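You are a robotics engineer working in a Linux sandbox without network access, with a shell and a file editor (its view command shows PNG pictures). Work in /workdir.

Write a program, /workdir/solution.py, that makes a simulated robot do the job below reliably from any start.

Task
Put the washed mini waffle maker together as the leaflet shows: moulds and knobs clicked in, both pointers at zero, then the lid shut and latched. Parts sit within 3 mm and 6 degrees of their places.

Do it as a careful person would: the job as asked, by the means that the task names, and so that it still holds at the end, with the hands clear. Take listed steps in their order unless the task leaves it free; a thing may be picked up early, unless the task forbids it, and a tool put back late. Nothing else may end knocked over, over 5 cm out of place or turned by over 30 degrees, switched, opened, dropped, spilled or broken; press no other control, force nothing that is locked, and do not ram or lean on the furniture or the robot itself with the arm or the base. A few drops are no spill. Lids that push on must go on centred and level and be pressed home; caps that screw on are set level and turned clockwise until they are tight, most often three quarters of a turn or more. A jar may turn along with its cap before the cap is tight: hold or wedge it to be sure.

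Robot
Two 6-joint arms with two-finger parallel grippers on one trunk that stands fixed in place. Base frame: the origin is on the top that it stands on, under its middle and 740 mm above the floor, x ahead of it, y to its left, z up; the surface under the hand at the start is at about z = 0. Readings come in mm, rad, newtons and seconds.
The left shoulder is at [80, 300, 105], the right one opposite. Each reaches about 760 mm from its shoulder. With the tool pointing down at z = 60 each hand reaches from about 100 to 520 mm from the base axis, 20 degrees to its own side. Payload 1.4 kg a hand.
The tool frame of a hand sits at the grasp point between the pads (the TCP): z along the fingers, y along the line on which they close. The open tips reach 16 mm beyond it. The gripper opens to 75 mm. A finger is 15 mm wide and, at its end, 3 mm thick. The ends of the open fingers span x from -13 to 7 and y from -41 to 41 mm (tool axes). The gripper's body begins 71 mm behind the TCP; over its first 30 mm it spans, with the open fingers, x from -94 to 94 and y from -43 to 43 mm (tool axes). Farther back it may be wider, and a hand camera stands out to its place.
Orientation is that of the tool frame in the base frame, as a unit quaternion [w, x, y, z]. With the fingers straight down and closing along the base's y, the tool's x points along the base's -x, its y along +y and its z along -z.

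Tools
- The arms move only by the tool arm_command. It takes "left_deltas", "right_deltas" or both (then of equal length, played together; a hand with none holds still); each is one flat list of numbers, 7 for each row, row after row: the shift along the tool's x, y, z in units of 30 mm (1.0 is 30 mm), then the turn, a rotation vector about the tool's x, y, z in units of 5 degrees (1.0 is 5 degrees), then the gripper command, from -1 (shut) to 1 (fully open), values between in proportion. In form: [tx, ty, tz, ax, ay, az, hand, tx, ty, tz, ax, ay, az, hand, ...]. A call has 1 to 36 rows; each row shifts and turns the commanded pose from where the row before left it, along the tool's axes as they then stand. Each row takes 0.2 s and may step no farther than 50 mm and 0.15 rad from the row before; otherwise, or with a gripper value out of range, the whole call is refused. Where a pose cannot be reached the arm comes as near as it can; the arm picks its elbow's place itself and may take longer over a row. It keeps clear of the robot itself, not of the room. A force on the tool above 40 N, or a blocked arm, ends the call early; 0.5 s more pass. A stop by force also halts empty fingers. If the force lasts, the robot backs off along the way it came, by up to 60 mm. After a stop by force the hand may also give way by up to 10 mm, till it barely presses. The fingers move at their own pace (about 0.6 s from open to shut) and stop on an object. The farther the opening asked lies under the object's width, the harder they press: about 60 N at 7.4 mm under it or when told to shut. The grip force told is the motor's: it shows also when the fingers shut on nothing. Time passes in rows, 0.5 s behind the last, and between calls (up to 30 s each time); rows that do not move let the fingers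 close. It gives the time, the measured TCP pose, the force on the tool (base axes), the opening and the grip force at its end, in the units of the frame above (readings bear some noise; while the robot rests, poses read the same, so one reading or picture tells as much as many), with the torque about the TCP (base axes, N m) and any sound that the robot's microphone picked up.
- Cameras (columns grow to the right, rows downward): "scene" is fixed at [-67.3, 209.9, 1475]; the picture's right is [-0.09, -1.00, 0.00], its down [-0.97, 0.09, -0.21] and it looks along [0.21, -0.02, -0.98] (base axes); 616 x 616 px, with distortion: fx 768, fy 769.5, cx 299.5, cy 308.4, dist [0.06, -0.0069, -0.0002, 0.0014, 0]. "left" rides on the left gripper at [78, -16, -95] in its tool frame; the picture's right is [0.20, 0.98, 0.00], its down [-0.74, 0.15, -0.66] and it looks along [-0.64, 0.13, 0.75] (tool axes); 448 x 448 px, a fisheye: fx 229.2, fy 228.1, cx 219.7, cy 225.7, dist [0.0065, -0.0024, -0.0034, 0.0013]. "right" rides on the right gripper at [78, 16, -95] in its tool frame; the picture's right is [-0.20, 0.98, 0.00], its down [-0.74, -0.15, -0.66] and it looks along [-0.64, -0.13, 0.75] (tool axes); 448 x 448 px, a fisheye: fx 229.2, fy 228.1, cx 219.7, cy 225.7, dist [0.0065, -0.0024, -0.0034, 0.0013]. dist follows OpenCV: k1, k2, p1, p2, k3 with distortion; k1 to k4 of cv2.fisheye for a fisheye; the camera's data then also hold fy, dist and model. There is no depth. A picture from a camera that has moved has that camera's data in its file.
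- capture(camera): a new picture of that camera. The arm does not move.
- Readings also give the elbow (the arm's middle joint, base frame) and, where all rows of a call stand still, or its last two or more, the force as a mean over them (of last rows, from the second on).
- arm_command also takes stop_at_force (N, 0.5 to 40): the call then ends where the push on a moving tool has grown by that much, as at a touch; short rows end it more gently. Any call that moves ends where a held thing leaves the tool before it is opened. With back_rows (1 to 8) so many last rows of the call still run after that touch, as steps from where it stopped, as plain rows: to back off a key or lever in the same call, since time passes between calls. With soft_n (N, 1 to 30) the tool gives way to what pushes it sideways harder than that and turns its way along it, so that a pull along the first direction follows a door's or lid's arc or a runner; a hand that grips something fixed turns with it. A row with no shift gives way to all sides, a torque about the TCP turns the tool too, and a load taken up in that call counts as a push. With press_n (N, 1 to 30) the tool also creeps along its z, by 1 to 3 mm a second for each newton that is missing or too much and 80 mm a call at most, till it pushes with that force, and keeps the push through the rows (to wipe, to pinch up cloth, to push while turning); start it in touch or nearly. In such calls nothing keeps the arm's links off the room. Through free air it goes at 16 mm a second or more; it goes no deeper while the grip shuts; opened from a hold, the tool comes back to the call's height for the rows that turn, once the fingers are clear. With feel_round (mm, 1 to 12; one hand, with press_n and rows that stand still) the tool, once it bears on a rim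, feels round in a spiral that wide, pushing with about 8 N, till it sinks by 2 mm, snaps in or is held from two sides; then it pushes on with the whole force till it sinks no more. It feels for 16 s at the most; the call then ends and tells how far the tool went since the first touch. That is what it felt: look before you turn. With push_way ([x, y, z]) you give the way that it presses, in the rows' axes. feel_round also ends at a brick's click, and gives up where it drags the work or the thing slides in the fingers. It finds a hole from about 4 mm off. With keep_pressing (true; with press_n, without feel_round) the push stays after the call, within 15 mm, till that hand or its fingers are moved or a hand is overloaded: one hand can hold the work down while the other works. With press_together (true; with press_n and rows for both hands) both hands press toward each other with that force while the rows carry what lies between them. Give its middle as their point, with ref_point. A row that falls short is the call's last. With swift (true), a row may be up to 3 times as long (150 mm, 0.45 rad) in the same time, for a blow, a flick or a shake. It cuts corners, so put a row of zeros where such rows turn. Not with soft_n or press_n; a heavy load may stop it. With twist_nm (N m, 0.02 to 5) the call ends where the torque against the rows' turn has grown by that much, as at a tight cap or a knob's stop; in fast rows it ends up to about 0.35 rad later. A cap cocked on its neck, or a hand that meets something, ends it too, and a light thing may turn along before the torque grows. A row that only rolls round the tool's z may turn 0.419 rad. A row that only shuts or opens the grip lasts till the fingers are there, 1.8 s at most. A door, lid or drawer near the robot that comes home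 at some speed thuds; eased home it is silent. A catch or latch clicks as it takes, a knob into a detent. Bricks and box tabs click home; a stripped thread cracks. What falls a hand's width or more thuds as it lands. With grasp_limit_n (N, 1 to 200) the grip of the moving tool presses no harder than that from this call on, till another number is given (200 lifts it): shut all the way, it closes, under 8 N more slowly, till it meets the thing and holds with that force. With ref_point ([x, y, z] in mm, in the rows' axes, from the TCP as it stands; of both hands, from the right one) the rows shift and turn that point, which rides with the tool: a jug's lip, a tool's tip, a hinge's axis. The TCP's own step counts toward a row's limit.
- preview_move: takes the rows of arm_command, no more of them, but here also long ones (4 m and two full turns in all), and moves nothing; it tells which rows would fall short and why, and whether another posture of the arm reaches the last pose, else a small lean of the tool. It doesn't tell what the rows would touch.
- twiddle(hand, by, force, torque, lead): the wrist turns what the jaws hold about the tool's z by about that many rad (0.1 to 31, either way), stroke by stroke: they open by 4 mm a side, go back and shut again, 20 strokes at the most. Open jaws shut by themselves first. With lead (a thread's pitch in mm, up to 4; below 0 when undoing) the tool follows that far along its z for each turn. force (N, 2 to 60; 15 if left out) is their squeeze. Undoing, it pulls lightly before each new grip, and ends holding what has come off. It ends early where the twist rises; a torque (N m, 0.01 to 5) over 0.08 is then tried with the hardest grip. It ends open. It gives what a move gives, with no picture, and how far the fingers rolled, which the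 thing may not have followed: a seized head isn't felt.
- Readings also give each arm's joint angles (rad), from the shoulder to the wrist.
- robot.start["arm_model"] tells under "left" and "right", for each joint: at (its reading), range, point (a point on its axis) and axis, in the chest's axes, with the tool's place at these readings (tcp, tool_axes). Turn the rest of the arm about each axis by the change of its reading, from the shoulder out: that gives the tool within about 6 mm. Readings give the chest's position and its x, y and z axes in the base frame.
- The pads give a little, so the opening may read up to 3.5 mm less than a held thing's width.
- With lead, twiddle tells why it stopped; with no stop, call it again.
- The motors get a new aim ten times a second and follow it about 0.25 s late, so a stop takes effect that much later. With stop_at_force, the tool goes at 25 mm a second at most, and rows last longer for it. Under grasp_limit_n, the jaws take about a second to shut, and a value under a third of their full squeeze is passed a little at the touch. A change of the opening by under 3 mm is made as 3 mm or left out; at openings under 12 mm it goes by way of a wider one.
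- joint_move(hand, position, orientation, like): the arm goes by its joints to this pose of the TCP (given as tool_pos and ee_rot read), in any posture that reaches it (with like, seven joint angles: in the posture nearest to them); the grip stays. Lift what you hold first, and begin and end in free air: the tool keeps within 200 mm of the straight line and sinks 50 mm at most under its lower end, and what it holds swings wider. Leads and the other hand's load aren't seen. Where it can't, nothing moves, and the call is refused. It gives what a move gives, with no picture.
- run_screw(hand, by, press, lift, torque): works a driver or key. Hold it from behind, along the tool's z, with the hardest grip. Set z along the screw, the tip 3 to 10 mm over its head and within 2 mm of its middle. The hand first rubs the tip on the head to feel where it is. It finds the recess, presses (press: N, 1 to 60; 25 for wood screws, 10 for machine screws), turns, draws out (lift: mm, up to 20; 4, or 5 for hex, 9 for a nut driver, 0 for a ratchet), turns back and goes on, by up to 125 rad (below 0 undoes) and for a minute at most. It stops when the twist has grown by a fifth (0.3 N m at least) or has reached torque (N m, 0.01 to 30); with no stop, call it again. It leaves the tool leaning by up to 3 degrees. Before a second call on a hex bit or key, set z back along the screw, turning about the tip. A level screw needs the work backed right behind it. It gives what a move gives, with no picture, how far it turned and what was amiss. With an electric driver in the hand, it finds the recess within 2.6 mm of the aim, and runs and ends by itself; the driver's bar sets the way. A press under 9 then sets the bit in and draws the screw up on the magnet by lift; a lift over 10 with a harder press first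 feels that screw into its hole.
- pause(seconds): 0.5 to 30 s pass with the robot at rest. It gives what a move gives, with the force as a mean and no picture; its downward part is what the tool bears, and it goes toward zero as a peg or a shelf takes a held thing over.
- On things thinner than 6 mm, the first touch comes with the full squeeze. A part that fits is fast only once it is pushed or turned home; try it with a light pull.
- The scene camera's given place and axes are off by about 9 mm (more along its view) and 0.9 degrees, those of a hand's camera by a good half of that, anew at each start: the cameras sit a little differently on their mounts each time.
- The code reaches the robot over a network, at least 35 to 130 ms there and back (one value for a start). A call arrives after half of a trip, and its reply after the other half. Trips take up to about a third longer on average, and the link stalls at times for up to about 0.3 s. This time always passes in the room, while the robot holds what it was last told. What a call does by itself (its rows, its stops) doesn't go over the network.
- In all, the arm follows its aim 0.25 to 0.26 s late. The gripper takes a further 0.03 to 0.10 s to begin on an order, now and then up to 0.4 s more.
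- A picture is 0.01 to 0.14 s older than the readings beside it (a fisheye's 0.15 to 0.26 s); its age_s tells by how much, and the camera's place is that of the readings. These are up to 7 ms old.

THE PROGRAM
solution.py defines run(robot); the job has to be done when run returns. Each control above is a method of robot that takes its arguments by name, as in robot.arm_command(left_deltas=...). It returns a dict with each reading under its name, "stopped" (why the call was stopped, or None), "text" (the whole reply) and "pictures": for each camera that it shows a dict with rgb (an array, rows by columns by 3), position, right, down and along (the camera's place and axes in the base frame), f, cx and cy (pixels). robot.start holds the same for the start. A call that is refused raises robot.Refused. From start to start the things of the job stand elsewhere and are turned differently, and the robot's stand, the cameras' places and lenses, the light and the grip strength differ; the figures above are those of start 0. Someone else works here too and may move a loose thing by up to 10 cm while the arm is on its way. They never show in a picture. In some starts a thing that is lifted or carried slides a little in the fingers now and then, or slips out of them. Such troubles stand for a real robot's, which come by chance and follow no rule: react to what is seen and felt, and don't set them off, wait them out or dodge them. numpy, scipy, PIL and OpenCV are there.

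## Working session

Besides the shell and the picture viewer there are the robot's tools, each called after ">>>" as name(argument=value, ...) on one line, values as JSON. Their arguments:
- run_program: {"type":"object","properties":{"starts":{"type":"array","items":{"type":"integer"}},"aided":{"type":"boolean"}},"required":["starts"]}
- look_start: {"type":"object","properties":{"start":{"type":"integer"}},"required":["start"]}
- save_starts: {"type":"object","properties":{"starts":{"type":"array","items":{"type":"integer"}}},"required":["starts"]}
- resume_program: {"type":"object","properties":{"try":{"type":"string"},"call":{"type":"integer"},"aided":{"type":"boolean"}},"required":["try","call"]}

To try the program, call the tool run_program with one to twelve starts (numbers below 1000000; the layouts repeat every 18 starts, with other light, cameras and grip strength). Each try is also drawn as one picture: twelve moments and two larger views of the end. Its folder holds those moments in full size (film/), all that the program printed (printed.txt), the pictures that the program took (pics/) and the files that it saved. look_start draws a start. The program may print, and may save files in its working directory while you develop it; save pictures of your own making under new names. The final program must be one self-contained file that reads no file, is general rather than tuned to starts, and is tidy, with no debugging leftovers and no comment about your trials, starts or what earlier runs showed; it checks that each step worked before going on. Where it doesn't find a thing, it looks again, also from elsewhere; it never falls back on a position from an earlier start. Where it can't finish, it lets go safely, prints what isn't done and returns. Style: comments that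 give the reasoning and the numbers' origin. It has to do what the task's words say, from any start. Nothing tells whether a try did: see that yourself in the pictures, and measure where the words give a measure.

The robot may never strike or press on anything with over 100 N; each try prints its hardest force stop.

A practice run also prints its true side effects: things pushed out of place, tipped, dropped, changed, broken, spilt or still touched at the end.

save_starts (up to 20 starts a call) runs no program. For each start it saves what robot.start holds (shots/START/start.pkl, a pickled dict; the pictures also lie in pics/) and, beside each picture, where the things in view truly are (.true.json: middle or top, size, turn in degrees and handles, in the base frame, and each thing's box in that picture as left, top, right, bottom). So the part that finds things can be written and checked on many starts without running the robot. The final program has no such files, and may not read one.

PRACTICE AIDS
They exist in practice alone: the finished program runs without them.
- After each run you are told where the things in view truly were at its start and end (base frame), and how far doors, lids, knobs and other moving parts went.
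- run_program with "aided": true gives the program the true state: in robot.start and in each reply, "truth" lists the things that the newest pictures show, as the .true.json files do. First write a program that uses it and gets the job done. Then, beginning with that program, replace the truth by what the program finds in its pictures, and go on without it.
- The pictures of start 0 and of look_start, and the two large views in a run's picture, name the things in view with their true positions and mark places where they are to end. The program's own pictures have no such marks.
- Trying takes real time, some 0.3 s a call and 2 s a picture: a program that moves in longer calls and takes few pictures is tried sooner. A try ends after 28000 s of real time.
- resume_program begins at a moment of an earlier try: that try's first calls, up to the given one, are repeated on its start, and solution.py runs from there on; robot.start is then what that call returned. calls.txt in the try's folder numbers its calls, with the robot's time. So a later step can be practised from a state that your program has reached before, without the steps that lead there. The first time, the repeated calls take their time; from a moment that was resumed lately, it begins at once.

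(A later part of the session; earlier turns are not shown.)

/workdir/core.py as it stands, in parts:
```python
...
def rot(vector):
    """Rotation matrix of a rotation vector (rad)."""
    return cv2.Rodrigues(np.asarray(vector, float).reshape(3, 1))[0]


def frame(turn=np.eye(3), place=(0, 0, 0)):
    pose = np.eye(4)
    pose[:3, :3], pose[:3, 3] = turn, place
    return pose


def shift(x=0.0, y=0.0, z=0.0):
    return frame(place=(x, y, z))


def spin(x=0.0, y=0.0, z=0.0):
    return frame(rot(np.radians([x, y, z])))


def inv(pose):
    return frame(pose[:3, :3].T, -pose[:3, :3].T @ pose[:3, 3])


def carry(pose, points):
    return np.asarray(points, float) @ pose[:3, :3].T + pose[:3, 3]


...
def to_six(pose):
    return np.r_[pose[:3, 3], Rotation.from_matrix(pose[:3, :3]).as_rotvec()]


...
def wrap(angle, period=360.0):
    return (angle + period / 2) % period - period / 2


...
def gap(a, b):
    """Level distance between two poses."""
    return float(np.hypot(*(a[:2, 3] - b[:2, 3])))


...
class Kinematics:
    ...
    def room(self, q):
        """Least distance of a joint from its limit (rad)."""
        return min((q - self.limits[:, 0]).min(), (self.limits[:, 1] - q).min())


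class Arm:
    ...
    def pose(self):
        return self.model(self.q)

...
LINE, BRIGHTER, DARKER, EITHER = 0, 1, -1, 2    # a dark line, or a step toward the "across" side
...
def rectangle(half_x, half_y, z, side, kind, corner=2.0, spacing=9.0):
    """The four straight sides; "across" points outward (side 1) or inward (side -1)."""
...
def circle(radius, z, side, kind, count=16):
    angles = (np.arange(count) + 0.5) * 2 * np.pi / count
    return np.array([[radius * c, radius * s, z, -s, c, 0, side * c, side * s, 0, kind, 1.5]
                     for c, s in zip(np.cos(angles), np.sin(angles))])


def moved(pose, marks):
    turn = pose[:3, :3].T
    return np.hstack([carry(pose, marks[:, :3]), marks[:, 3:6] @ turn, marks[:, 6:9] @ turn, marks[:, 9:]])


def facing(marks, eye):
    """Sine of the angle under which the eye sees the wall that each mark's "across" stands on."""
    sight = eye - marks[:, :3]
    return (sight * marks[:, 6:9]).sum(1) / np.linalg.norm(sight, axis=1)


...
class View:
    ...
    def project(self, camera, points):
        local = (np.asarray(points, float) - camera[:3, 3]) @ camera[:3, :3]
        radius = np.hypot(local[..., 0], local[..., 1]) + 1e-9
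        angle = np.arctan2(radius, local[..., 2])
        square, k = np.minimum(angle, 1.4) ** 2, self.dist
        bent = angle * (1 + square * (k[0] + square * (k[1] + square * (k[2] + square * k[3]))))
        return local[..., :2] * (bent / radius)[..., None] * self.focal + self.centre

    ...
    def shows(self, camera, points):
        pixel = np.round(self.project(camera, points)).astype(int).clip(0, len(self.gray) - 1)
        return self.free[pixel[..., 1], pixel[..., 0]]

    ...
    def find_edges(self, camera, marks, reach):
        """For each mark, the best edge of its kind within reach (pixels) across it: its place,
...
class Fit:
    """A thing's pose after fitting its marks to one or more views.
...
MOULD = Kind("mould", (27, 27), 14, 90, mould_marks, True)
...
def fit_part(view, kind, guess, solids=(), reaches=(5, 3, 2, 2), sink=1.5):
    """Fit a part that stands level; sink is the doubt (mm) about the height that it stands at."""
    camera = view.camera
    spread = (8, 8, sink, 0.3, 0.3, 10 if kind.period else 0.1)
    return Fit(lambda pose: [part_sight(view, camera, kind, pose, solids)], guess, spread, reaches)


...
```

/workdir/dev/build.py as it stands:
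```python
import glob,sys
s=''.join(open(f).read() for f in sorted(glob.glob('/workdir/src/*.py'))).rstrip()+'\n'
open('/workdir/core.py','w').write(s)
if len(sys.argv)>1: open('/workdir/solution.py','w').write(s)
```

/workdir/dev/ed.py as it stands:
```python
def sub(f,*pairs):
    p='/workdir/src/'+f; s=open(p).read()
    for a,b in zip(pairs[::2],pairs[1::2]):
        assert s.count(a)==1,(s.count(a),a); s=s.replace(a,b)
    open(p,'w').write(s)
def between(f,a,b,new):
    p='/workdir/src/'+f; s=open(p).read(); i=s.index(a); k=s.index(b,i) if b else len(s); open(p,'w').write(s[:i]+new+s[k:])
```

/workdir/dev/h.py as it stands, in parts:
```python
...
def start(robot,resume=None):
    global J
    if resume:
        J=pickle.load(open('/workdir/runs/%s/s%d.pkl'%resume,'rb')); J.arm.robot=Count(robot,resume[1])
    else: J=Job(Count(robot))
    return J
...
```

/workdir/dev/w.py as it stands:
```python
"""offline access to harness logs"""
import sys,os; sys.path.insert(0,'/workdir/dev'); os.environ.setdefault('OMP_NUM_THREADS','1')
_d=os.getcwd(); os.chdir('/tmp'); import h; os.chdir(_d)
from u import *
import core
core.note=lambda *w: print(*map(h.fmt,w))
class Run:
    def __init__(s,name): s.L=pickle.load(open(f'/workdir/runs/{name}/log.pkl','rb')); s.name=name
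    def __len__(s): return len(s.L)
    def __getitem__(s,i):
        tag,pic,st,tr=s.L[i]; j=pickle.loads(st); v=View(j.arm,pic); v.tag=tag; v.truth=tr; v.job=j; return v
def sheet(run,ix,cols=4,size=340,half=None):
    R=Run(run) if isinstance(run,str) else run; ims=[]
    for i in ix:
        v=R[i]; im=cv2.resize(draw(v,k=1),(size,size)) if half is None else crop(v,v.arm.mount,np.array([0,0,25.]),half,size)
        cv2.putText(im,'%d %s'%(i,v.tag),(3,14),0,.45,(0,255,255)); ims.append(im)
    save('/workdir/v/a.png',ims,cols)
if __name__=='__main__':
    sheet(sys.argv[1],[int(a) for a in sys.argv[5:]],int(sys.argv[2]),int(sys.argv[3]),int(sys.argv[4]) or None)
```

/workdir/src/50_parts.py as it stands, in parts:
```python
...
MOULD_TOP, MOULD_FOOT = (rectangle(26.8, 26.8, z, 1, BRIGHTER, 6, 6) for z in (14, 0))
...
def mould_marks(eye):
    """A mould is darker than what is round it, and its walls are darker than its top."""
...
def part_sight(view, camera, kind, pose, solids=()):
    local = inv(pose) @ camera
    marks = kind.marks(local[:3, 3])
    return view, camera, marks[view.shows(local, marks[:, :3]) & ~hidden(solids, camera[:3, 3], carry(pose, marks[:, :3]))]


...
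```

>>> resume_program(try="033_start42", call=31)

```text
start 42: the program ran to its end; ended at 337 s after 106 calls; force stops 0; side effects: none; picture: runs/034_start42/film.png
truly, at the start (base frame, mm): mini waffle maker middle [382.0, 488.0, 28.0], turned -92.0 degrees; drip trough middle [185.0, 434.0, 8.0], turned -89.0 degrees; drip trough middle [146.0, 312.0, 8.0], turned -88.0 degrees; corner cup middle [226.0, 325.0, 8.0], turned -70.0 degrees; corner cup middle [163.0, 203.0, 8.0], turned -56.0 degrees; corner cup middle [257.0, 243.0, 8.0], turned -62.0 degrees; corner cup middle [485.0, 194.0, 8.0], turned -94.0 degrees; mini mould middle [264.0, 93.0, 7.0], turned -90.0 degrees; mini mould middle [132.0, 120.0, 7.0], turned -101.0 degrees; mini mould middle [409.0, 163.0, 7.0], turned -99.0 degrees; mini mould middle [327.0, 10.0, 7.0], turned -82.0 degrees; mini mould middle [383.0, 86.0, 7.0], turned -94.0 degrees; mini mould middle [415.0, 8.0, 7.0], turned -93.0 degrees; mini mould middle [495.0, 99.0, 7.0], turned -87.0 degrees; mini mould middle [584.0, 63.0, 7.0], turned -76.0 degrees; heat knob middle [229.0, 187.0, 9.0], turned -72.0 degrees
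truly, at the end (base frame, mm): mini waffle maker middle [382.0, 488.0, 28.0], turned -92.0 degrees; drip trough middle [187.0, 439.0, 8.0], turned -89.0 degrees; drip trough middle [146.0, 312.0, 8.0], turned -88.0 degrees; corner cup middle [226.0, 325.0, 8.0], turned -70.0 degrees; corner cup middle [163.0, 203.0, 8.0], turned -56.0 degrees; corner cup middle [490.0, 435.0, 46.0], turned 5.0 degrees; corner cup middle [320.0, 441.0, 44.0], turned 21.0 degrees; mini mould middle [264.0, 93.0, 7.0], turned -90.0 degrees; mini mould middle [132.0, 120.0, 7.0], turned -101.0 degrees; mini mould middle [370.0, 462.0, 44.0], turned -1.0 degrees; mini mould middle [327.0, 10.0, 7.0], turned -82.0 degrees; mini mould middle [371.0, 151.0, 7.0], turned -97.0 degrees; mini mould middle [415.0, 8.0, 7.0], turned -93.0 degrees; mini mould middle [495.0, 99.0, 7.0], turned -87.0 degrees; mini mould middle [584.0, 63.0, 7.0], turned -76.0 degrees; heat knob middle [229.0, 187.0, 9.0], turned -72.0 degrees
real 279 cpu 11 pics 21
```

```bash
cd /workdir; grep "EXP\|STOP\|SOUND" runs/034_start42/notes.txt | sed 's/  */ /g' | cut -c1-420
```

```text
45 p4 EXP mould pitch 5.00 (3 -2) [ 4.6 -1.3 2.4 0.3 -0.5 -0.2]
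46 p4 EXP touch [ 4.8 -1.1 1.5 0.3 -0.6 -0.2] [-1.1 0.2 6.5]
47 p4 EXP feel [ 0.1 1.1 -1.8 3.1 -0.1 0.2] [ 3.6 1.3 10.9] 16.80 0 ['the left tool went since the first touch: [-3.8, 0.4, -3.2]']
48 p4 EXP press [ 0.5 1.5 -3.6 3.3 -0.5 0.3] 0
49 p4 EXP press [-0.2 0.6 -5.7 3.6 -1.1 0.2] 0
61 p7 EXP trouble the mould is not seen under the hand
76 p10 STOP stopped in row 7 (left hand): the held thing left the tool; the commanded pose is now the measured one
76 p10 EXP trouble the left arm was stopped: stopped in row 7 (left hand): the held thing left the tool; the commanded pose is now the measured one
102 p14 EXP corner cup pitch 5.00 (-2 3) [-1.3 4.2 3. 0.6 0. -0.1]
103 p14 EXP touch [-0.8 2.9 -0.2 -0. 0.4 -0.1] [-2.8 -1.4 4.8]
104 p14 EXP feel [-2.1 4.6 -4.4 0.3 0.4 0.2] [ 3.3 -0.5 9. ] 17.40 0 ['the left tool went since the first touch: [-0.2, -0.3, -3.0]']
128 p19 EXP corner cup pitch 5.00 (3 0) [ 3.7 0.1 3.8 0. -0.3 0. ]
129 p19 EXP touch [ 4.3 -0.1 3.3 0.1 -0.3 0. ] [4.1 2.5 9. ]
130 p19 EXP feel [ 4.7 -0.5 1.5 0.2 -1.2 0.2] [ 5.2 4. 12.8] 16.80 0 ['the left tool went since the first touch: [0.1, -0.3, -1.3]']
```

```bash
cd /workdir; cd dev; cat t31.py; cat > t47.py <<'E'
from w import *
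# corner radius etc. from refit pictures of loose moulds
core.note=lambda *w:None
D=[]
for run in ('033_start42','033_start43','033_start51','033_start36'):
    R=Run(run)
    for i in range(len(R)):
        if R.L[i][0]=='refit<pick':
            v=R[i]; tip=v.arm.pose[:3,3]; p=min(v.job.room.loose,key=lambda p:gap(p.pose,v.arm.pose))
            if p.kind is MOULD:
                f=fit_part(v,MOULD,p.pose,(),(12,8,5,3,2,2))
                if f.share>0.7: D.append((v,f.pose))
print(len(D))
def miss(mk,sel):
    out=[]
    for v,P in D:
        cam=inv(P)@v.camera; m=mk[sel(mk,cam[:3,3])]; m=m[v.shows(cam,m[:,:3])]
        if not len(m): continue
        f,a,c=v.find_edges(cam,m,3); d=((f-v.project(cam,m[:,:3]))*a).sum(1); s=((v.project(cam,m[:,:3]+m[:,6:9])-v.project(cam,m[:,:3]))*a).sum(1)
        out+=list((d/s)[c>0.02])+[np.nan]*int((c<=0.02).sum())
    out=np.array(out); return 'n %d found %.2f med %.2f mad %.2f'%(len(out),np.isfinite(out).mean(),np.nanmedian(out),np.nanmedian(np.abs(out-np.nanmedian(out))))
def corners(h,r,z,k): return np.vstack([moved(shift(x*(h-r),y*(h-r)),circle(r,z,1,k,4)[[i]]) for i,(x,y) in enumerate([(1,1),(-1,1),(-1,-1),(1,-1)])])
far=lambda m,e:facing(m,e)<-0.1; near=lambda m,e:facing(m,e)>0.2; side=lambda m,e:(facing(m,e)>-0.3)&(facing(m,e)<0)
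for r in (3,4,5,6): print(r,miss(corners(26.8,r,14,1),far),'|',miss(corners(26.8,r,0,1),near))
print('top far',miss(core.MOULD_TOP,far)); print('top side',miss(core.MOULD_TOP,side)); print('top near',miss(rectangle(26.8,26.8,14,1,EITHER,6,6),near)); print('top near dk',miss(rectangle(26.8,26.8,14,1,DARKER,6,6),near))
print('foot',miss(core.MOULD_FOOT,near)); print('hollow far',miss(core.MOULD_HOLLOW,far)); print('hollow near',miss(core.MOULD_HOLLOW,near)); print('hollow side',miss(core.MOULD_HOLLOW,lambda m,e:abs(facing(m,e))<0.2))
S=core.MOULD_STUDS
print('stud near',miss(S,near)); print('stud far',miss(S,far)); print('stud side',miss(S,lambda m,e:abs(facing(m,e))<0.2))
E
python t47.py
```

```text
from u import *
import multiprocessing as mp
exec(open('dev/t28.py').read().split("sets=")[0].split("from u import *")[1])
NM={'mini mould':MOULD,'drip trough':TROUGH,'corner cup':CUP,'heat knob':HEAT,'timer knob':TIMER}
sets=[f'runs/009_start{s}' for s in (0,4,7,10)]+[f'runs/013_start{s}' for s in (18,19,20,21,23,24,27,29,30,34)]
def work(f):
    cv2.setNumThreads(1)
    L,arm,V=load(f+'/log.pkl'); W=L['W']; _,wy,_=find_wall(V,W); _,lx,y1,y2,_=find_leaflets(V,W,wy); t0=time.time(); R=[]
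    S=np.array([solid(W,(-153,106),(-79,79),(0,42)),solid(W,(-104,104),(-262,-79),(0,42)),solid(W,(-21,21),(-294,-260),(20,33)),solid(np.eye(4),(-50,50),(-50,50),(0,40),50),solid(np.eye(4),(-200,0),(-900,900),(0,1)),
        solid(shift(lx)@spin(y=28),(-3,3),(y1,wy),(0,300)),solid(shift(lx)@spin(y=28),(-3,3),(-700,y2),(0,300)),solid(np.eye(4),(-500,900),(wy,wy+50),(0,500)),solid(np.eye(4),(750,900),(-900,900),(0,500))])
    tr=[(t['name'],(L['G']@flat(*t['centre'][:2]))) for t in [t for w in V for t in w.truth]+list(L['start']['truth']) if t['name'] in NM]
    for i,v in enumerate(V):
        cam=v.camera
        for p in find_parts(v,S):
            Q=p.pose; ok=any(n==p.kind.name.replace('mould','mini mould') and gap(Q,T)<25 for n,T in tr)
            R.append((i,p.kind.name,Q,p.weight,ok,crop(v,cam,Q[:3,3]+[0,0,10],45*229/np.linalg.norm(Q[:3,3]-cam[:3,3]),64)))
    return f,R,time.time()-t0
if __name__=='__main__':
    ims=[]
    for f,R,t in mp.Pool(2).map(work,sets):
        C=[]
        for r in sorted(R,key=lambda r:-r[3]):
            for c in C:
                if c[0][1]==r[1] and gap(c[0][2],r[2])<22: c.append(r); break
            else: C.append([r])
        print(f[-7:],'%.0fs'%t,*['| %s '%k[:6]+' '.join('%s%.1f'%('' if c[0][4] else '!',sum(r[3] for r in c)) for c in C if c[0][1]==k) for k in ('mould','drip trough','corner cup','heat knob','timer knob')])
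        ims+=[c[0][5] for c in C if not c[0][4]]
    save('v/a.png',ims,20)
35
3 n 70 found 0.99 med -1.40 mad 0.12 | n 38 found 0.97 med -1.53 mad 0.05
4 n 70 found 0.99 med -0.97 mad 0.12 | n 38 found 0.97 med -1.11 mad 0.05
5 n 70 found 0.99 med -0.54 mad 0.11 | n 38 found 0.97 med -0.72 mad 0.05
6 n 70 found 0.99 med -0.12 mad 0.12 | n 38 found 0.97 med -0.32 mad 0.05
top far n 505 found 0.98 med -0.01 mad 0.15
top side n 472 found 0.98 med 0.07 mad 0.09
top near n 245 found 0.97 med 0.16 mad 0.26
top near dk n 245 found 0.77 med 0.33 mad 0.23
foot n 245 found 0.96 med -0.17 mad 0.10
hollow far n 521 found 0.99 med 0.05 mad 0.19
hollow near n 311 found 0.98 med 0.12 mad 0.16
hollow side n 207 found 1.00 med 0.08 mad 0.12
stud near n 448 found 0.93 med -0.06 mad 0.09
stud far n 652 found 0.98 med -0.29 mad 0.15
stud side n 744 found 0.99 med -0.23 mad 0.12
```

```bash
cd /workdir/dev; cat > e4.py <<'E'
from ed import *
between('50_parts.py','MOULD_TOP, MOULD_FOOT','TROUGH_MOUTH','''MOULD_FOOT = np.vstack([rectangle(26.8, 26.8, 0, 1, BRIGHTER, 6.5, 6)] +
                       [moved(spin(z=turn) @ shift(20.3, 20.3), circle(6.5, 0, 1, BRIGHTER, 8)[:2])
                        for turn in range(0, 360, 90)])
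MOULD_TOP = moved(shift(z=14), MOULD_FOOT)
MOULD_HOLLOW = circle(24.8, 14, 1, BRIGHTER, 36)
MOULD_STUDS = np.vstack([moved(shift(x, y), rectangle(2.2, 2.2, 11.9, 1, DARKER, 0.5))
                         for x in (-18, -6, 6, 18) for y in (-18, -6, 6, 18) if abs(x) + abs(y) < 30])
''')
between('50_parts.py','def mould_marks','def knob_marks','''def mould_marks(eye):
    """A mould is darker than what is round it, and its hollow is darker than its top. From afar the
    studs' tops show only against their near sides."""
    top, wall = MOULD_TOP.copy(), facing(MOULD_TOP, eye)
    top[wall > 0, 9] = EITHER
    studs = (facing(MOULD_STUDS, eye) > 0.25) | (np.linalg.norm(eye) < 210)
    return np.vstack([top[(wall < 0) | (wall > 0.2)], MOULD_FOOT[wall > 0.05], MOULD_HOLLOW, MOULD_STUDS[studs]])


''')
E
python e4.py; python build.py; cat > t48.py <<'E'
from w import *
core.note=lambda *w:None
def heldfit(v,kind,prior,spread,reaches=(8,5,3,2,2),start=None):
    y=prior[1,:3]; G=spin(z=np.degrees(np.arctan2(-y[0],y[1])))@shift(z=8); Gi=inv(G)
    def sights(pose):
        a,b,m=part_sight(v,v.arm.mount,kind,pose@Gi); return [(a,b,moved(Gi,m))]
    return Fit(sights,prior@G,spread,reaches,start=None if start is None else start@G),prior@G
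def centred(P):
    y=P[1,:3]; G=spin(z=np.degrees(np.arctan2(-y[0],y[1])))@shift(z=8); Q=P@G
    Q=Q.copy(); Q[1,3]=0; return Q@inv(G)
def square(P,kind):
    if not kind.round:
        a=np.degrees(np.arctan2(-P[1,0],P[1,1])); P=P@spin(z=wrap(a,90))
    n=np.cross(P[:3,2],[0,1,0]); R=frame(rot(-n/np.linalg.norm(n)*np.arcsin(P[1,2])))
    c=carry(P,(0,0,8)); P=shift(c[0],0,c[2])@R@shift(*-c)@P
    return P
if __name__=='__main__':
  for run in sys.argv[2:]:
    R=Run(run); prior=None
    for i in range(len(R)):
        if R.L[i][0].startswith('line_up'):
            v=R[i]; h=v.job.held
            if h.kind.name[0]!=sys.argv[1]: continue
            if prior is None: prior=square(h.pose,h.kind); print('--',run[-2:],i,'pitch %.0f'%np.degrees(np.arccos(-prior[2,2])))
            f,P=heldfit(v,h.kind,prior,(4,1,4,1,5,1))
            print('   %.2f %3d'%(f.share,f.count),(to_six(inv(P)@f.pose)*[1,1,1,57,57,57]).round(1),f.error[[0,2]].round(1),(f.error[4]*57).round(1))
        else: prior=None
E
python t48.py m 033_start36 033_start42 033_start51 | sed 's/  */ /g'
```

```text
-- 36 21 pitch 5
 0.31 33 [ 1.4 0.6 1.5 0. -7.8 0.2] [0.9 1.2] 1.1
-- 36 27 pitch 28
 0.68 71 [ 0.7 0.7 0.1 -0.1 -1.3 -0.2] [1.2 0.6] 0.4
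 0.64 67 [ 0.3 0.6 0.3 -0.2 -1.1 -0.2] [1.2 0.6] 0.4
-- 36 33 pitch 5
 0.80 87 [-0.2 0.5 -0.8 -0.2 -0.5 -0.1] [0.6 0.7] 0.6
 0.72 79 [-0.3 0.5 -0.7 -0.4 -0.4 -0. ] [0.6 0.7] 0.7
 0.75 82 [-0.3 0.4 -0.6 -0.3 -0.6 -0.1] [0.6 0.7] 0.6
-- 36 38 pitch 5
 0.75 81 [ 0. 0.5 -0.5 -0.2 -0.5 0.1] [0.6 0.7] 0.6
 0.71 77 [-0.1 0.4 -0.4 -0.4 -0.5 -0. ] [0.6 0.7] 0.6
 0.76 81 [-0.1 0.4 0.2 -0.8 3.1 0.1] [0.7 0.7] 0.5
 0.76 81 [-0.2 0.4 0.5 -0.7 3. 0. ] [0.6 0.6] 0.6
-- 36 45 pitch 28
 0.79 85 [-0.5 0.5 0.1 0. -0.7 0. ] [0.9 0.5] 0.4
 0.56 60 [ 0.2 0.6 -0.4 0.4 -1. -0.1] [1.1 0.6] 0.4
 0.58 60 [-1.5 0.5 1.5 1.1 2.3 -0.3] [1.3 0.6] 0.4
 0.56 60 [-0.2 0.7 0.8 1.1 2.1 -0.3] [1.3 0.6] 0.4
 0.64 65 [-2.8 0.2 2.6 0.8 6.1 -0.2] [1.4 0.5] 0.4
 0.55 56 [-1.1 0.6 1.6 0.8 5. -0.5] [1.4 0.5] 0.4
 0.60 61 [-2.1 0.5 2. 0.8 5.2 -0.5] [1.3 0.5] 0.4
 0.62 63 [-2. 0.5 2.3 0.6 8. -0.5] [1.3 0.4] 0.4
 0.61 62 [-0.6 0.6 1.7 0.4 8. -0.5] [1.2 0.4] 0.4
 0.62 64 [ 0.4 0.7 1.3 0.6 7.9 -0.3] [1.1 0.4] 0.4
-- 36 59 pitch 5
 0.75 82 [ 0.1 0.5 -0.5 -0.3 -0.3 -0.1] [0.6 0.7] 0.6
 0.75 81 [-0.1 0.5 -0.2 -0.4 -0.3 0. ] [0.6 0.6] 0.6
-- 36 64 pitch 5
 0.81 87 [ 1.4 0.6 2.2 -0.4 -1.5 -0.1] [0.6 0.7] 0.6
 0.78 83 [ 0.7 0.4 3.1 -0.6 -1.1 -0.2] [0.6 0.7] 0.6
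-- 36 69 pitch 0
 0.79 85 [-0.1 0.4 -0.9 -0.1 -0.3 0.2] [0.6 0.8] 0.7
 0.81 87 [-0.6 0.4 -0.3 -0.1 0. 0.2] [0.5 0.6] 0.6
-- 36 74 pitch 20
 0.75 83 [ 0.1 0.4 0.5 -0.2 0.2 0.1] [0.6 0.4] 0.4
 0.69 77 [ 0.2 0.4 0.2 -0.2 -0.6 -0.2] [0.9 0.6] 0.5
-- 36 79 pitch 20
 0.72 77 [-0.5 0.3 -0.1 -0.2 0.1 0.1] [0.8 0.6] 0.4
 0.70 76 [-0.4 0.3 -0.3 -0.5 -0.6 -0.1] [0.9 0.6] 0.5
 0.82 87 [ 0.7 0.5 0.1 -0.7 -2.8 0.2] [0.7 0.5] 0.4
 0.72 77 [-0.2 0.4 0.6 -0.8 -3.2 0. ] [0.8 0.6] 0.5
 0.70 75 [-0.3 0.4 0.7 -0.9 -3.1 0.1] [0.9 0.6] 0.5
 0.70 75 [-0.2 0.4 0.7 -0.9 -3.3 -0.1] [0.9 0.6] 0.5
-- 42 17 pitch 5
 0.85 92 [ 0.1 0.5 -1. -0.1 -0.4 -0.3] [0.4 0.5] 0.5
 0.80 86 [-0.3 0.5 -0.4 -0.3 -0.3 -0.1] [0.5 0.6] 0.6
-- 42 30 pitch 5
 0.83 91 [ 0.4 0.6 -1.5 0.1 -2.6 -0. ] [0.4 0.6] 0.5
 0.77 83 [-0.1 0.4 -1. -0.3 -2.1 -0.2] [0.5 0.6] 0.6
-- 42 35 pitch 5
 0.91 99 [-0.2 0.5 -2.2 0.1 -4. 0.3] [0.4 0.5] 0.5
 0.83 90 [-0.6 0.4 -1.9 -0.1 -3.4 0.1] [0.4 0.6] 0.6
-- 42 40 pitch 5
 0.74 82 [-0.1 0.4 -1.5 -0.4 -4.1 -0.1] [0.4 0.6] 0.6
 0.77 85 [-0.6 0.4 -1. -0.3 -3.6 -0. ] [0.4 0.6] 0.6
-- 42 45 pitch 5
 0.79 85 [ 0.3 0.6 -0.5 0.4 -1. 0. ] [0.4 0.5] 0.6
 0.82 89 [ 0.1 0.6 -0.4 0.4 -0.5 0.1] [0.4 0.5] 0.5
-- 42 50 pitch 5
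 0.85 94 [ 0.4 0.6 -0.3 -0. -0.2 -0.1] [0.4 0.5] 0.5
 0.83 92 [ 0.1 0.5 -0. -0. 0. -0. ] [0.4 0.5] 0.5
-- 42 55 pitch 0
 0.79 86 [-1.6 0.6 -0.1 -0. 0.9 -0.1] [0.4 0.5] 0.6
 0.83 90 [-1.3 0.6 -0.4 0.3 0.3 -0. ] [0.3 0.5] 0.6
-- 42 62 pitch 10
 0.78 84 [ 0.3 0.5 -1.2 0. -0.6 -0. ] [0.6 0.6] 0.5
 0.74 80 [ 0.1 0.5 -1.1 0. -0.4 0. ] [0.6 0.6] 0.6
 0.79 84 [-0.1 0.5 -0.3 -0.4 3. -0. ] [0.7 0.6] 0.5
 0.72 77 [-0.4 0.4 -0.1 -0.4 3.3 -0.1] [0.8 0.6] 0.5
 0.72 77 [ 0.2 0.5 -0.1 -0.2 6.9 -0.2] [0.8 0.6] 0.5
 0.72 76 [-0.3 0.5 0.3 -0.4 7.1 -0. ] [0.9 0.6] 0.5
 0.69 74 [ 0. 0.5 -0. -0.3 6.8 -0.1] [0.9 0.6] 0.5
 0.64 68 [-0.3 0.4 0.3 -0.3 7.1 -0.1] [0.9 0.6] 0.5
-- 51 20 pitch 4
 0.86 93 [ 0.4 0.4 -0.8 0.2 -0.5 -0. ] [0.5 0.5] 0.5
 0.79 85 [-0. 0.4 -0.3 -0.2 -0.3 0. ] [0.5 0.6] 0.6
-- 51 29 pitch 5
 0.82 89 [ 0.4 0.4 -0.3 -0.3 -0.4 -0.2] [0.5 0.6] 0.5
 0.70 75 [ 0.3 0.3 -0.1 -0.2 -0.6 -0.1] [0.5 0.6] 0.6
-- 51 34 pitch 5
 0.85 92 [ 0.7 0.4 -1.2 -0. -0.8 0.1] [0.4 0.5] 0.5
 0.75 81 [ 0.7 0.4 -1.2 -0.2 -0.8 0.1] [0.5 0.6] 0.6
 0.80 86 [ 0.7 0.4 -0.3 -1.1 2.1 0.1] [0.5 0.5] 0.5
 0.77 82 [ 0.4 0.3 -0. -1.1 2.4 0.3] [0.5 0.6] 0.5
 0.81 86 [ 0.8 0.4 0. -1.5 3.8 0.1] [0.5 0.5] 0.5
 0.74 78 [ 0.3 0.4 0.5 -1.4 3.9 0.2] [0.5 0.5] 0.5
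 0.76 81 [ 0.1 0.3 0.7 -1.5 4.1 0.3] [0.6 0.5] 0.5
 0.70 75 [ 0.5 0.3 0.4 -1.4 2.8 0.3] [0.6 0.6] 0.6
 0.71 76 [ 0.3 0.3 0.7 -1.4 2.8 0.2] [0.6 0.6] 0.5
 0.76 81 [ 0.7 0.3 0.2 -1.5 2. 0.2] [0.6 0.6] 0.5
-- 51 47 pitch 4
 0.78 84 [ 0.1 0.3 -0.9 -0.5 -0.4 0.3] [0.5 0.6] 0.6
 0.76 81 [-0. 0.3 -0.8 -0.7 -0.4 0.2] [0.5 0.6] 0.6
-- 51 52 pitch 10
 0.89 97 [ 1.9 0.4 -0.2 -0.1 -0.8 0.2] [0.5 0.5] 0.5
 0.83 91 [ 1.5 0.4 0.1 -0.1 -0.6 0.2] [0.6 0.6] 0.5
-- 51 57 pitch 15
 0.88 99 [ 0.5 0.4 -0.7 -0.1 -0.8 0. ] [0.6 0.5] 0.4
 0.82 92 [ 0.2 0.3 -0.5 -0.2 -0.7 -0.1] [0.7 0.6] 0.5
-- 51 65 pitch 5
 0.32 35 [-2.5 -0. -0.9 0.2 -7.8 0.3] [0.6 0.9] 1.0
 0.30 32 [-0.7 0. -0.9 -0.1 -7.8 0.9] [0.5 0.9] 1.0
 0.29 31 [ 2. 0.3 -1. -0.1 -6.9 0.5] [0.5 0.7] 1.0
 0.30 32 [-0.1 0.8 2.6 0. -1.8 -0. ] [0.6 0.8] 0.8
 0.28 29 [-1.1 0. 4.5 0.1 -1.2 0.4] [0.7 0.9] 0.8
 0.30 31 [ 0. 0.5 2.6 0.2 -1.9 0.2] [0.6 0.9] 0.9
-- 51 73 pitch 5
 0.78 85 [ 0.1 0.3 -1.1 -0.3 -0.4 -0.3] [0.5 0.6] 0.6
 0.77 84 [-0.3 0.2 -0.7 -0.3 0. -0.3] [0.5 0.6] 0.6
-- 51 80 pitch 10
 0.79 85 [ 0.5 0.4 -0.4 -0.4 -0.7 0.1] [0.6 0.6] 0.5
 0.74 79 [ 0. 0.3 -0.1 -0.6 -0.2 -0.1] [0.7 0.6] 0.6
 0.71 76 [ 0.5 0.4 -0.5 -0.5 -0.6 0. ] [0.6 0.6] 0.6
 0.80 86 [ 0.3 0.3 -0. -0.7 3.2 0.1] [0.7 0.6] 0.5
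 0.80 86 [-0.2 0.2 0.3 -0.7 3.6 0.1] [0.7 0.6] 0.5
 0.80 86 [-0. 0.3 0.2 -0.7 3.6 0.1] [0.7 0.6] 0.5
 0.74 80 [-0.1 0.3 0.2 -0.8 3.6 0.1] [0.7 0.6] 0.5
 0.79 84 [ 0.5 0.4 0. -0.5 5.6 0.1] [0.7 0.6] 0.5
 0.75 79 [ 0.5 0.4 0. -0.3 5.7 0. ] [0.8 0.6] 0.5
```

```bash
cd /workdir && ls && wc -l src/*.py && cat dev/build.py dev/h.py dev/ed.py
```

```text
__pycache__
core.py
dev
pics
runs
shots
solution.py
src
start0
v
  108 src/10_geometry.py
  274 src/20_arm.py
  188 src/30_vision.py
  159 src/40_maker.py
  182 src/50_parts.py
   91 src/60_room.py
  193 src/70_plan.py
  453 src/80_job.py
  196 src/85_lid.py
 1844 total
import glob,sys
s=''.join(open(f).read() for f in sorted(glob.glob('/workdir/src/*.py'))).rstrip()+'\n'
open('/workdir/core.py','w').write(s)
if len(sys.argv)>1: open('/workdir/solution.py','w').write(s)
"""dev harness: records pictures, notes and resumable states"""
import sys,pickle,time,traceback,inspect; sys.path.insert(0,'/workdir')
import core
from core import *
np.set_printoptions(precision=1,suppress=True,linewidth=200)
def getkind(n): return {k.name:k for k in (MOULD,TROUGH,CUP,HEAT,TIMER)}[n]
Kind.__reduce__=lambda s:(getkind,(s.name,))
class Count:
    def __init__(s,r,n=0): s.r=r; s.n=n; s.start=r.start; s.Refused=r.Refused; s.truth=None
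    def __getattr__(s,k):
        f=getattr(s.r,k)
        def g(**a):
            s.n+=1; out=f(**a)
            if out.get('truth'): s.truth=out['truth']
            if k=='capture': s.pic=out['pictures'][a['camera']]
            if out.get('stopped'): note('  STOP',out['stopped'][:120])
            h=[l for l in out['text'].split('\n') if 'heard' in l and 'snap' not in l]
            if h: note('  SOUND',h)
            return out
        return g
LOG=[]; NOTES=open('notes.txt','w'); J=None
def fmt(w): return '%.2f'%w if isinstance(w,(float,np.floating)) else ('('+' '.join(map(fmt,w))+')' if isinstance(w,tuple) else str(w))
def note(*w): print(J.arm.robot.n if J else 0,'p%d'%(len(LOG)-1),*map(fmt,w),file=NOTES,flush=True)
core.note=note
def state(j):
    r=j.arm.robot; j.arm.robot=None; rep=j.arm.reply; j.arm.reply={k:v for k,v in rep.items() if k!='pictures'}
    try: return pickle.dumps(j)
    finally: j.arm.robot=r
_look=Arm.look
def look(s):
    v=_look(s); LOG.append((inspect.stack()[1].function+'<'+inspect.stack()[2].function,s.robot.pic,state(J),s.robot.truth)); return v
Arm.look=look
def mark(j,tag):
    open('s%d.pkl'%j.arm.robot.n,'wb').write(state(j)); note('STATE',tag,'t',j.arm.reply.get('t'))
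def start(robot,resume=None):
    global J
    if resume:
        J=pickle.load(open('/workdir/runs/%s/s%d.pkl'%resume,'rb')); J.arm.robot=Count(robot,resume[1])
    else: J=Job(Count(robot))
    return J
def session(robot,body,resume=None):
    j=start(robot,resume); t0=time.time()
    try: body(j)
    except Exception: print(traceback.format_exc()[-700:])
    pickle.dump(LOG,open('log.pkl','wb')); print('real %.0f cpu %.0f pics %d'%(time.time()-t0,time.process_time(),len(LOG)))
_inst=Job.install
def inst(j,k,s): _inst(j,k,s); mark(j,k.name)
Job.install=inst
def whole(j):
    try:
        if j.room.maker is None: j.explore(); mark(j,'x')
        if not j.room.lid: j.assemble(); mark(j,'all')
        j.close(); mark(j,'closed')
        T=tool_down((0,0,0),82,50); c=carry(T,j.arm.mount[:3,3]); T=shift(*(np.array([-122,-85,125])-c))@T
        q=j.arm.joints(j.room.maker@T)
        if q is not None and clearance(j.arm,q,75,j.room.solids())>0: j.arm.opening=75; j.go(q); j.arm.look()
    except Trouble as t: print('Stopped:',t)
    j.withdraw(); print('undone',j.undone())
def sub(f,*pairs):
    p='/workdir/src/'+f; s=open(p).read()
    for a,b in zip(pairs[::2],pairs[1::2]):
        assert s.count(a)==1,(s.count(a),a); s=s.replace(a,b)
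    open(p,'w').write(s)
def between(f,a,b,new):
    p='/workdir/src/'+f; s=open(p).read(); i=s.index(a); k=s.index(b,i) if b else len(s); open(p,'w').write(s[:i]+new+s[k:])
```

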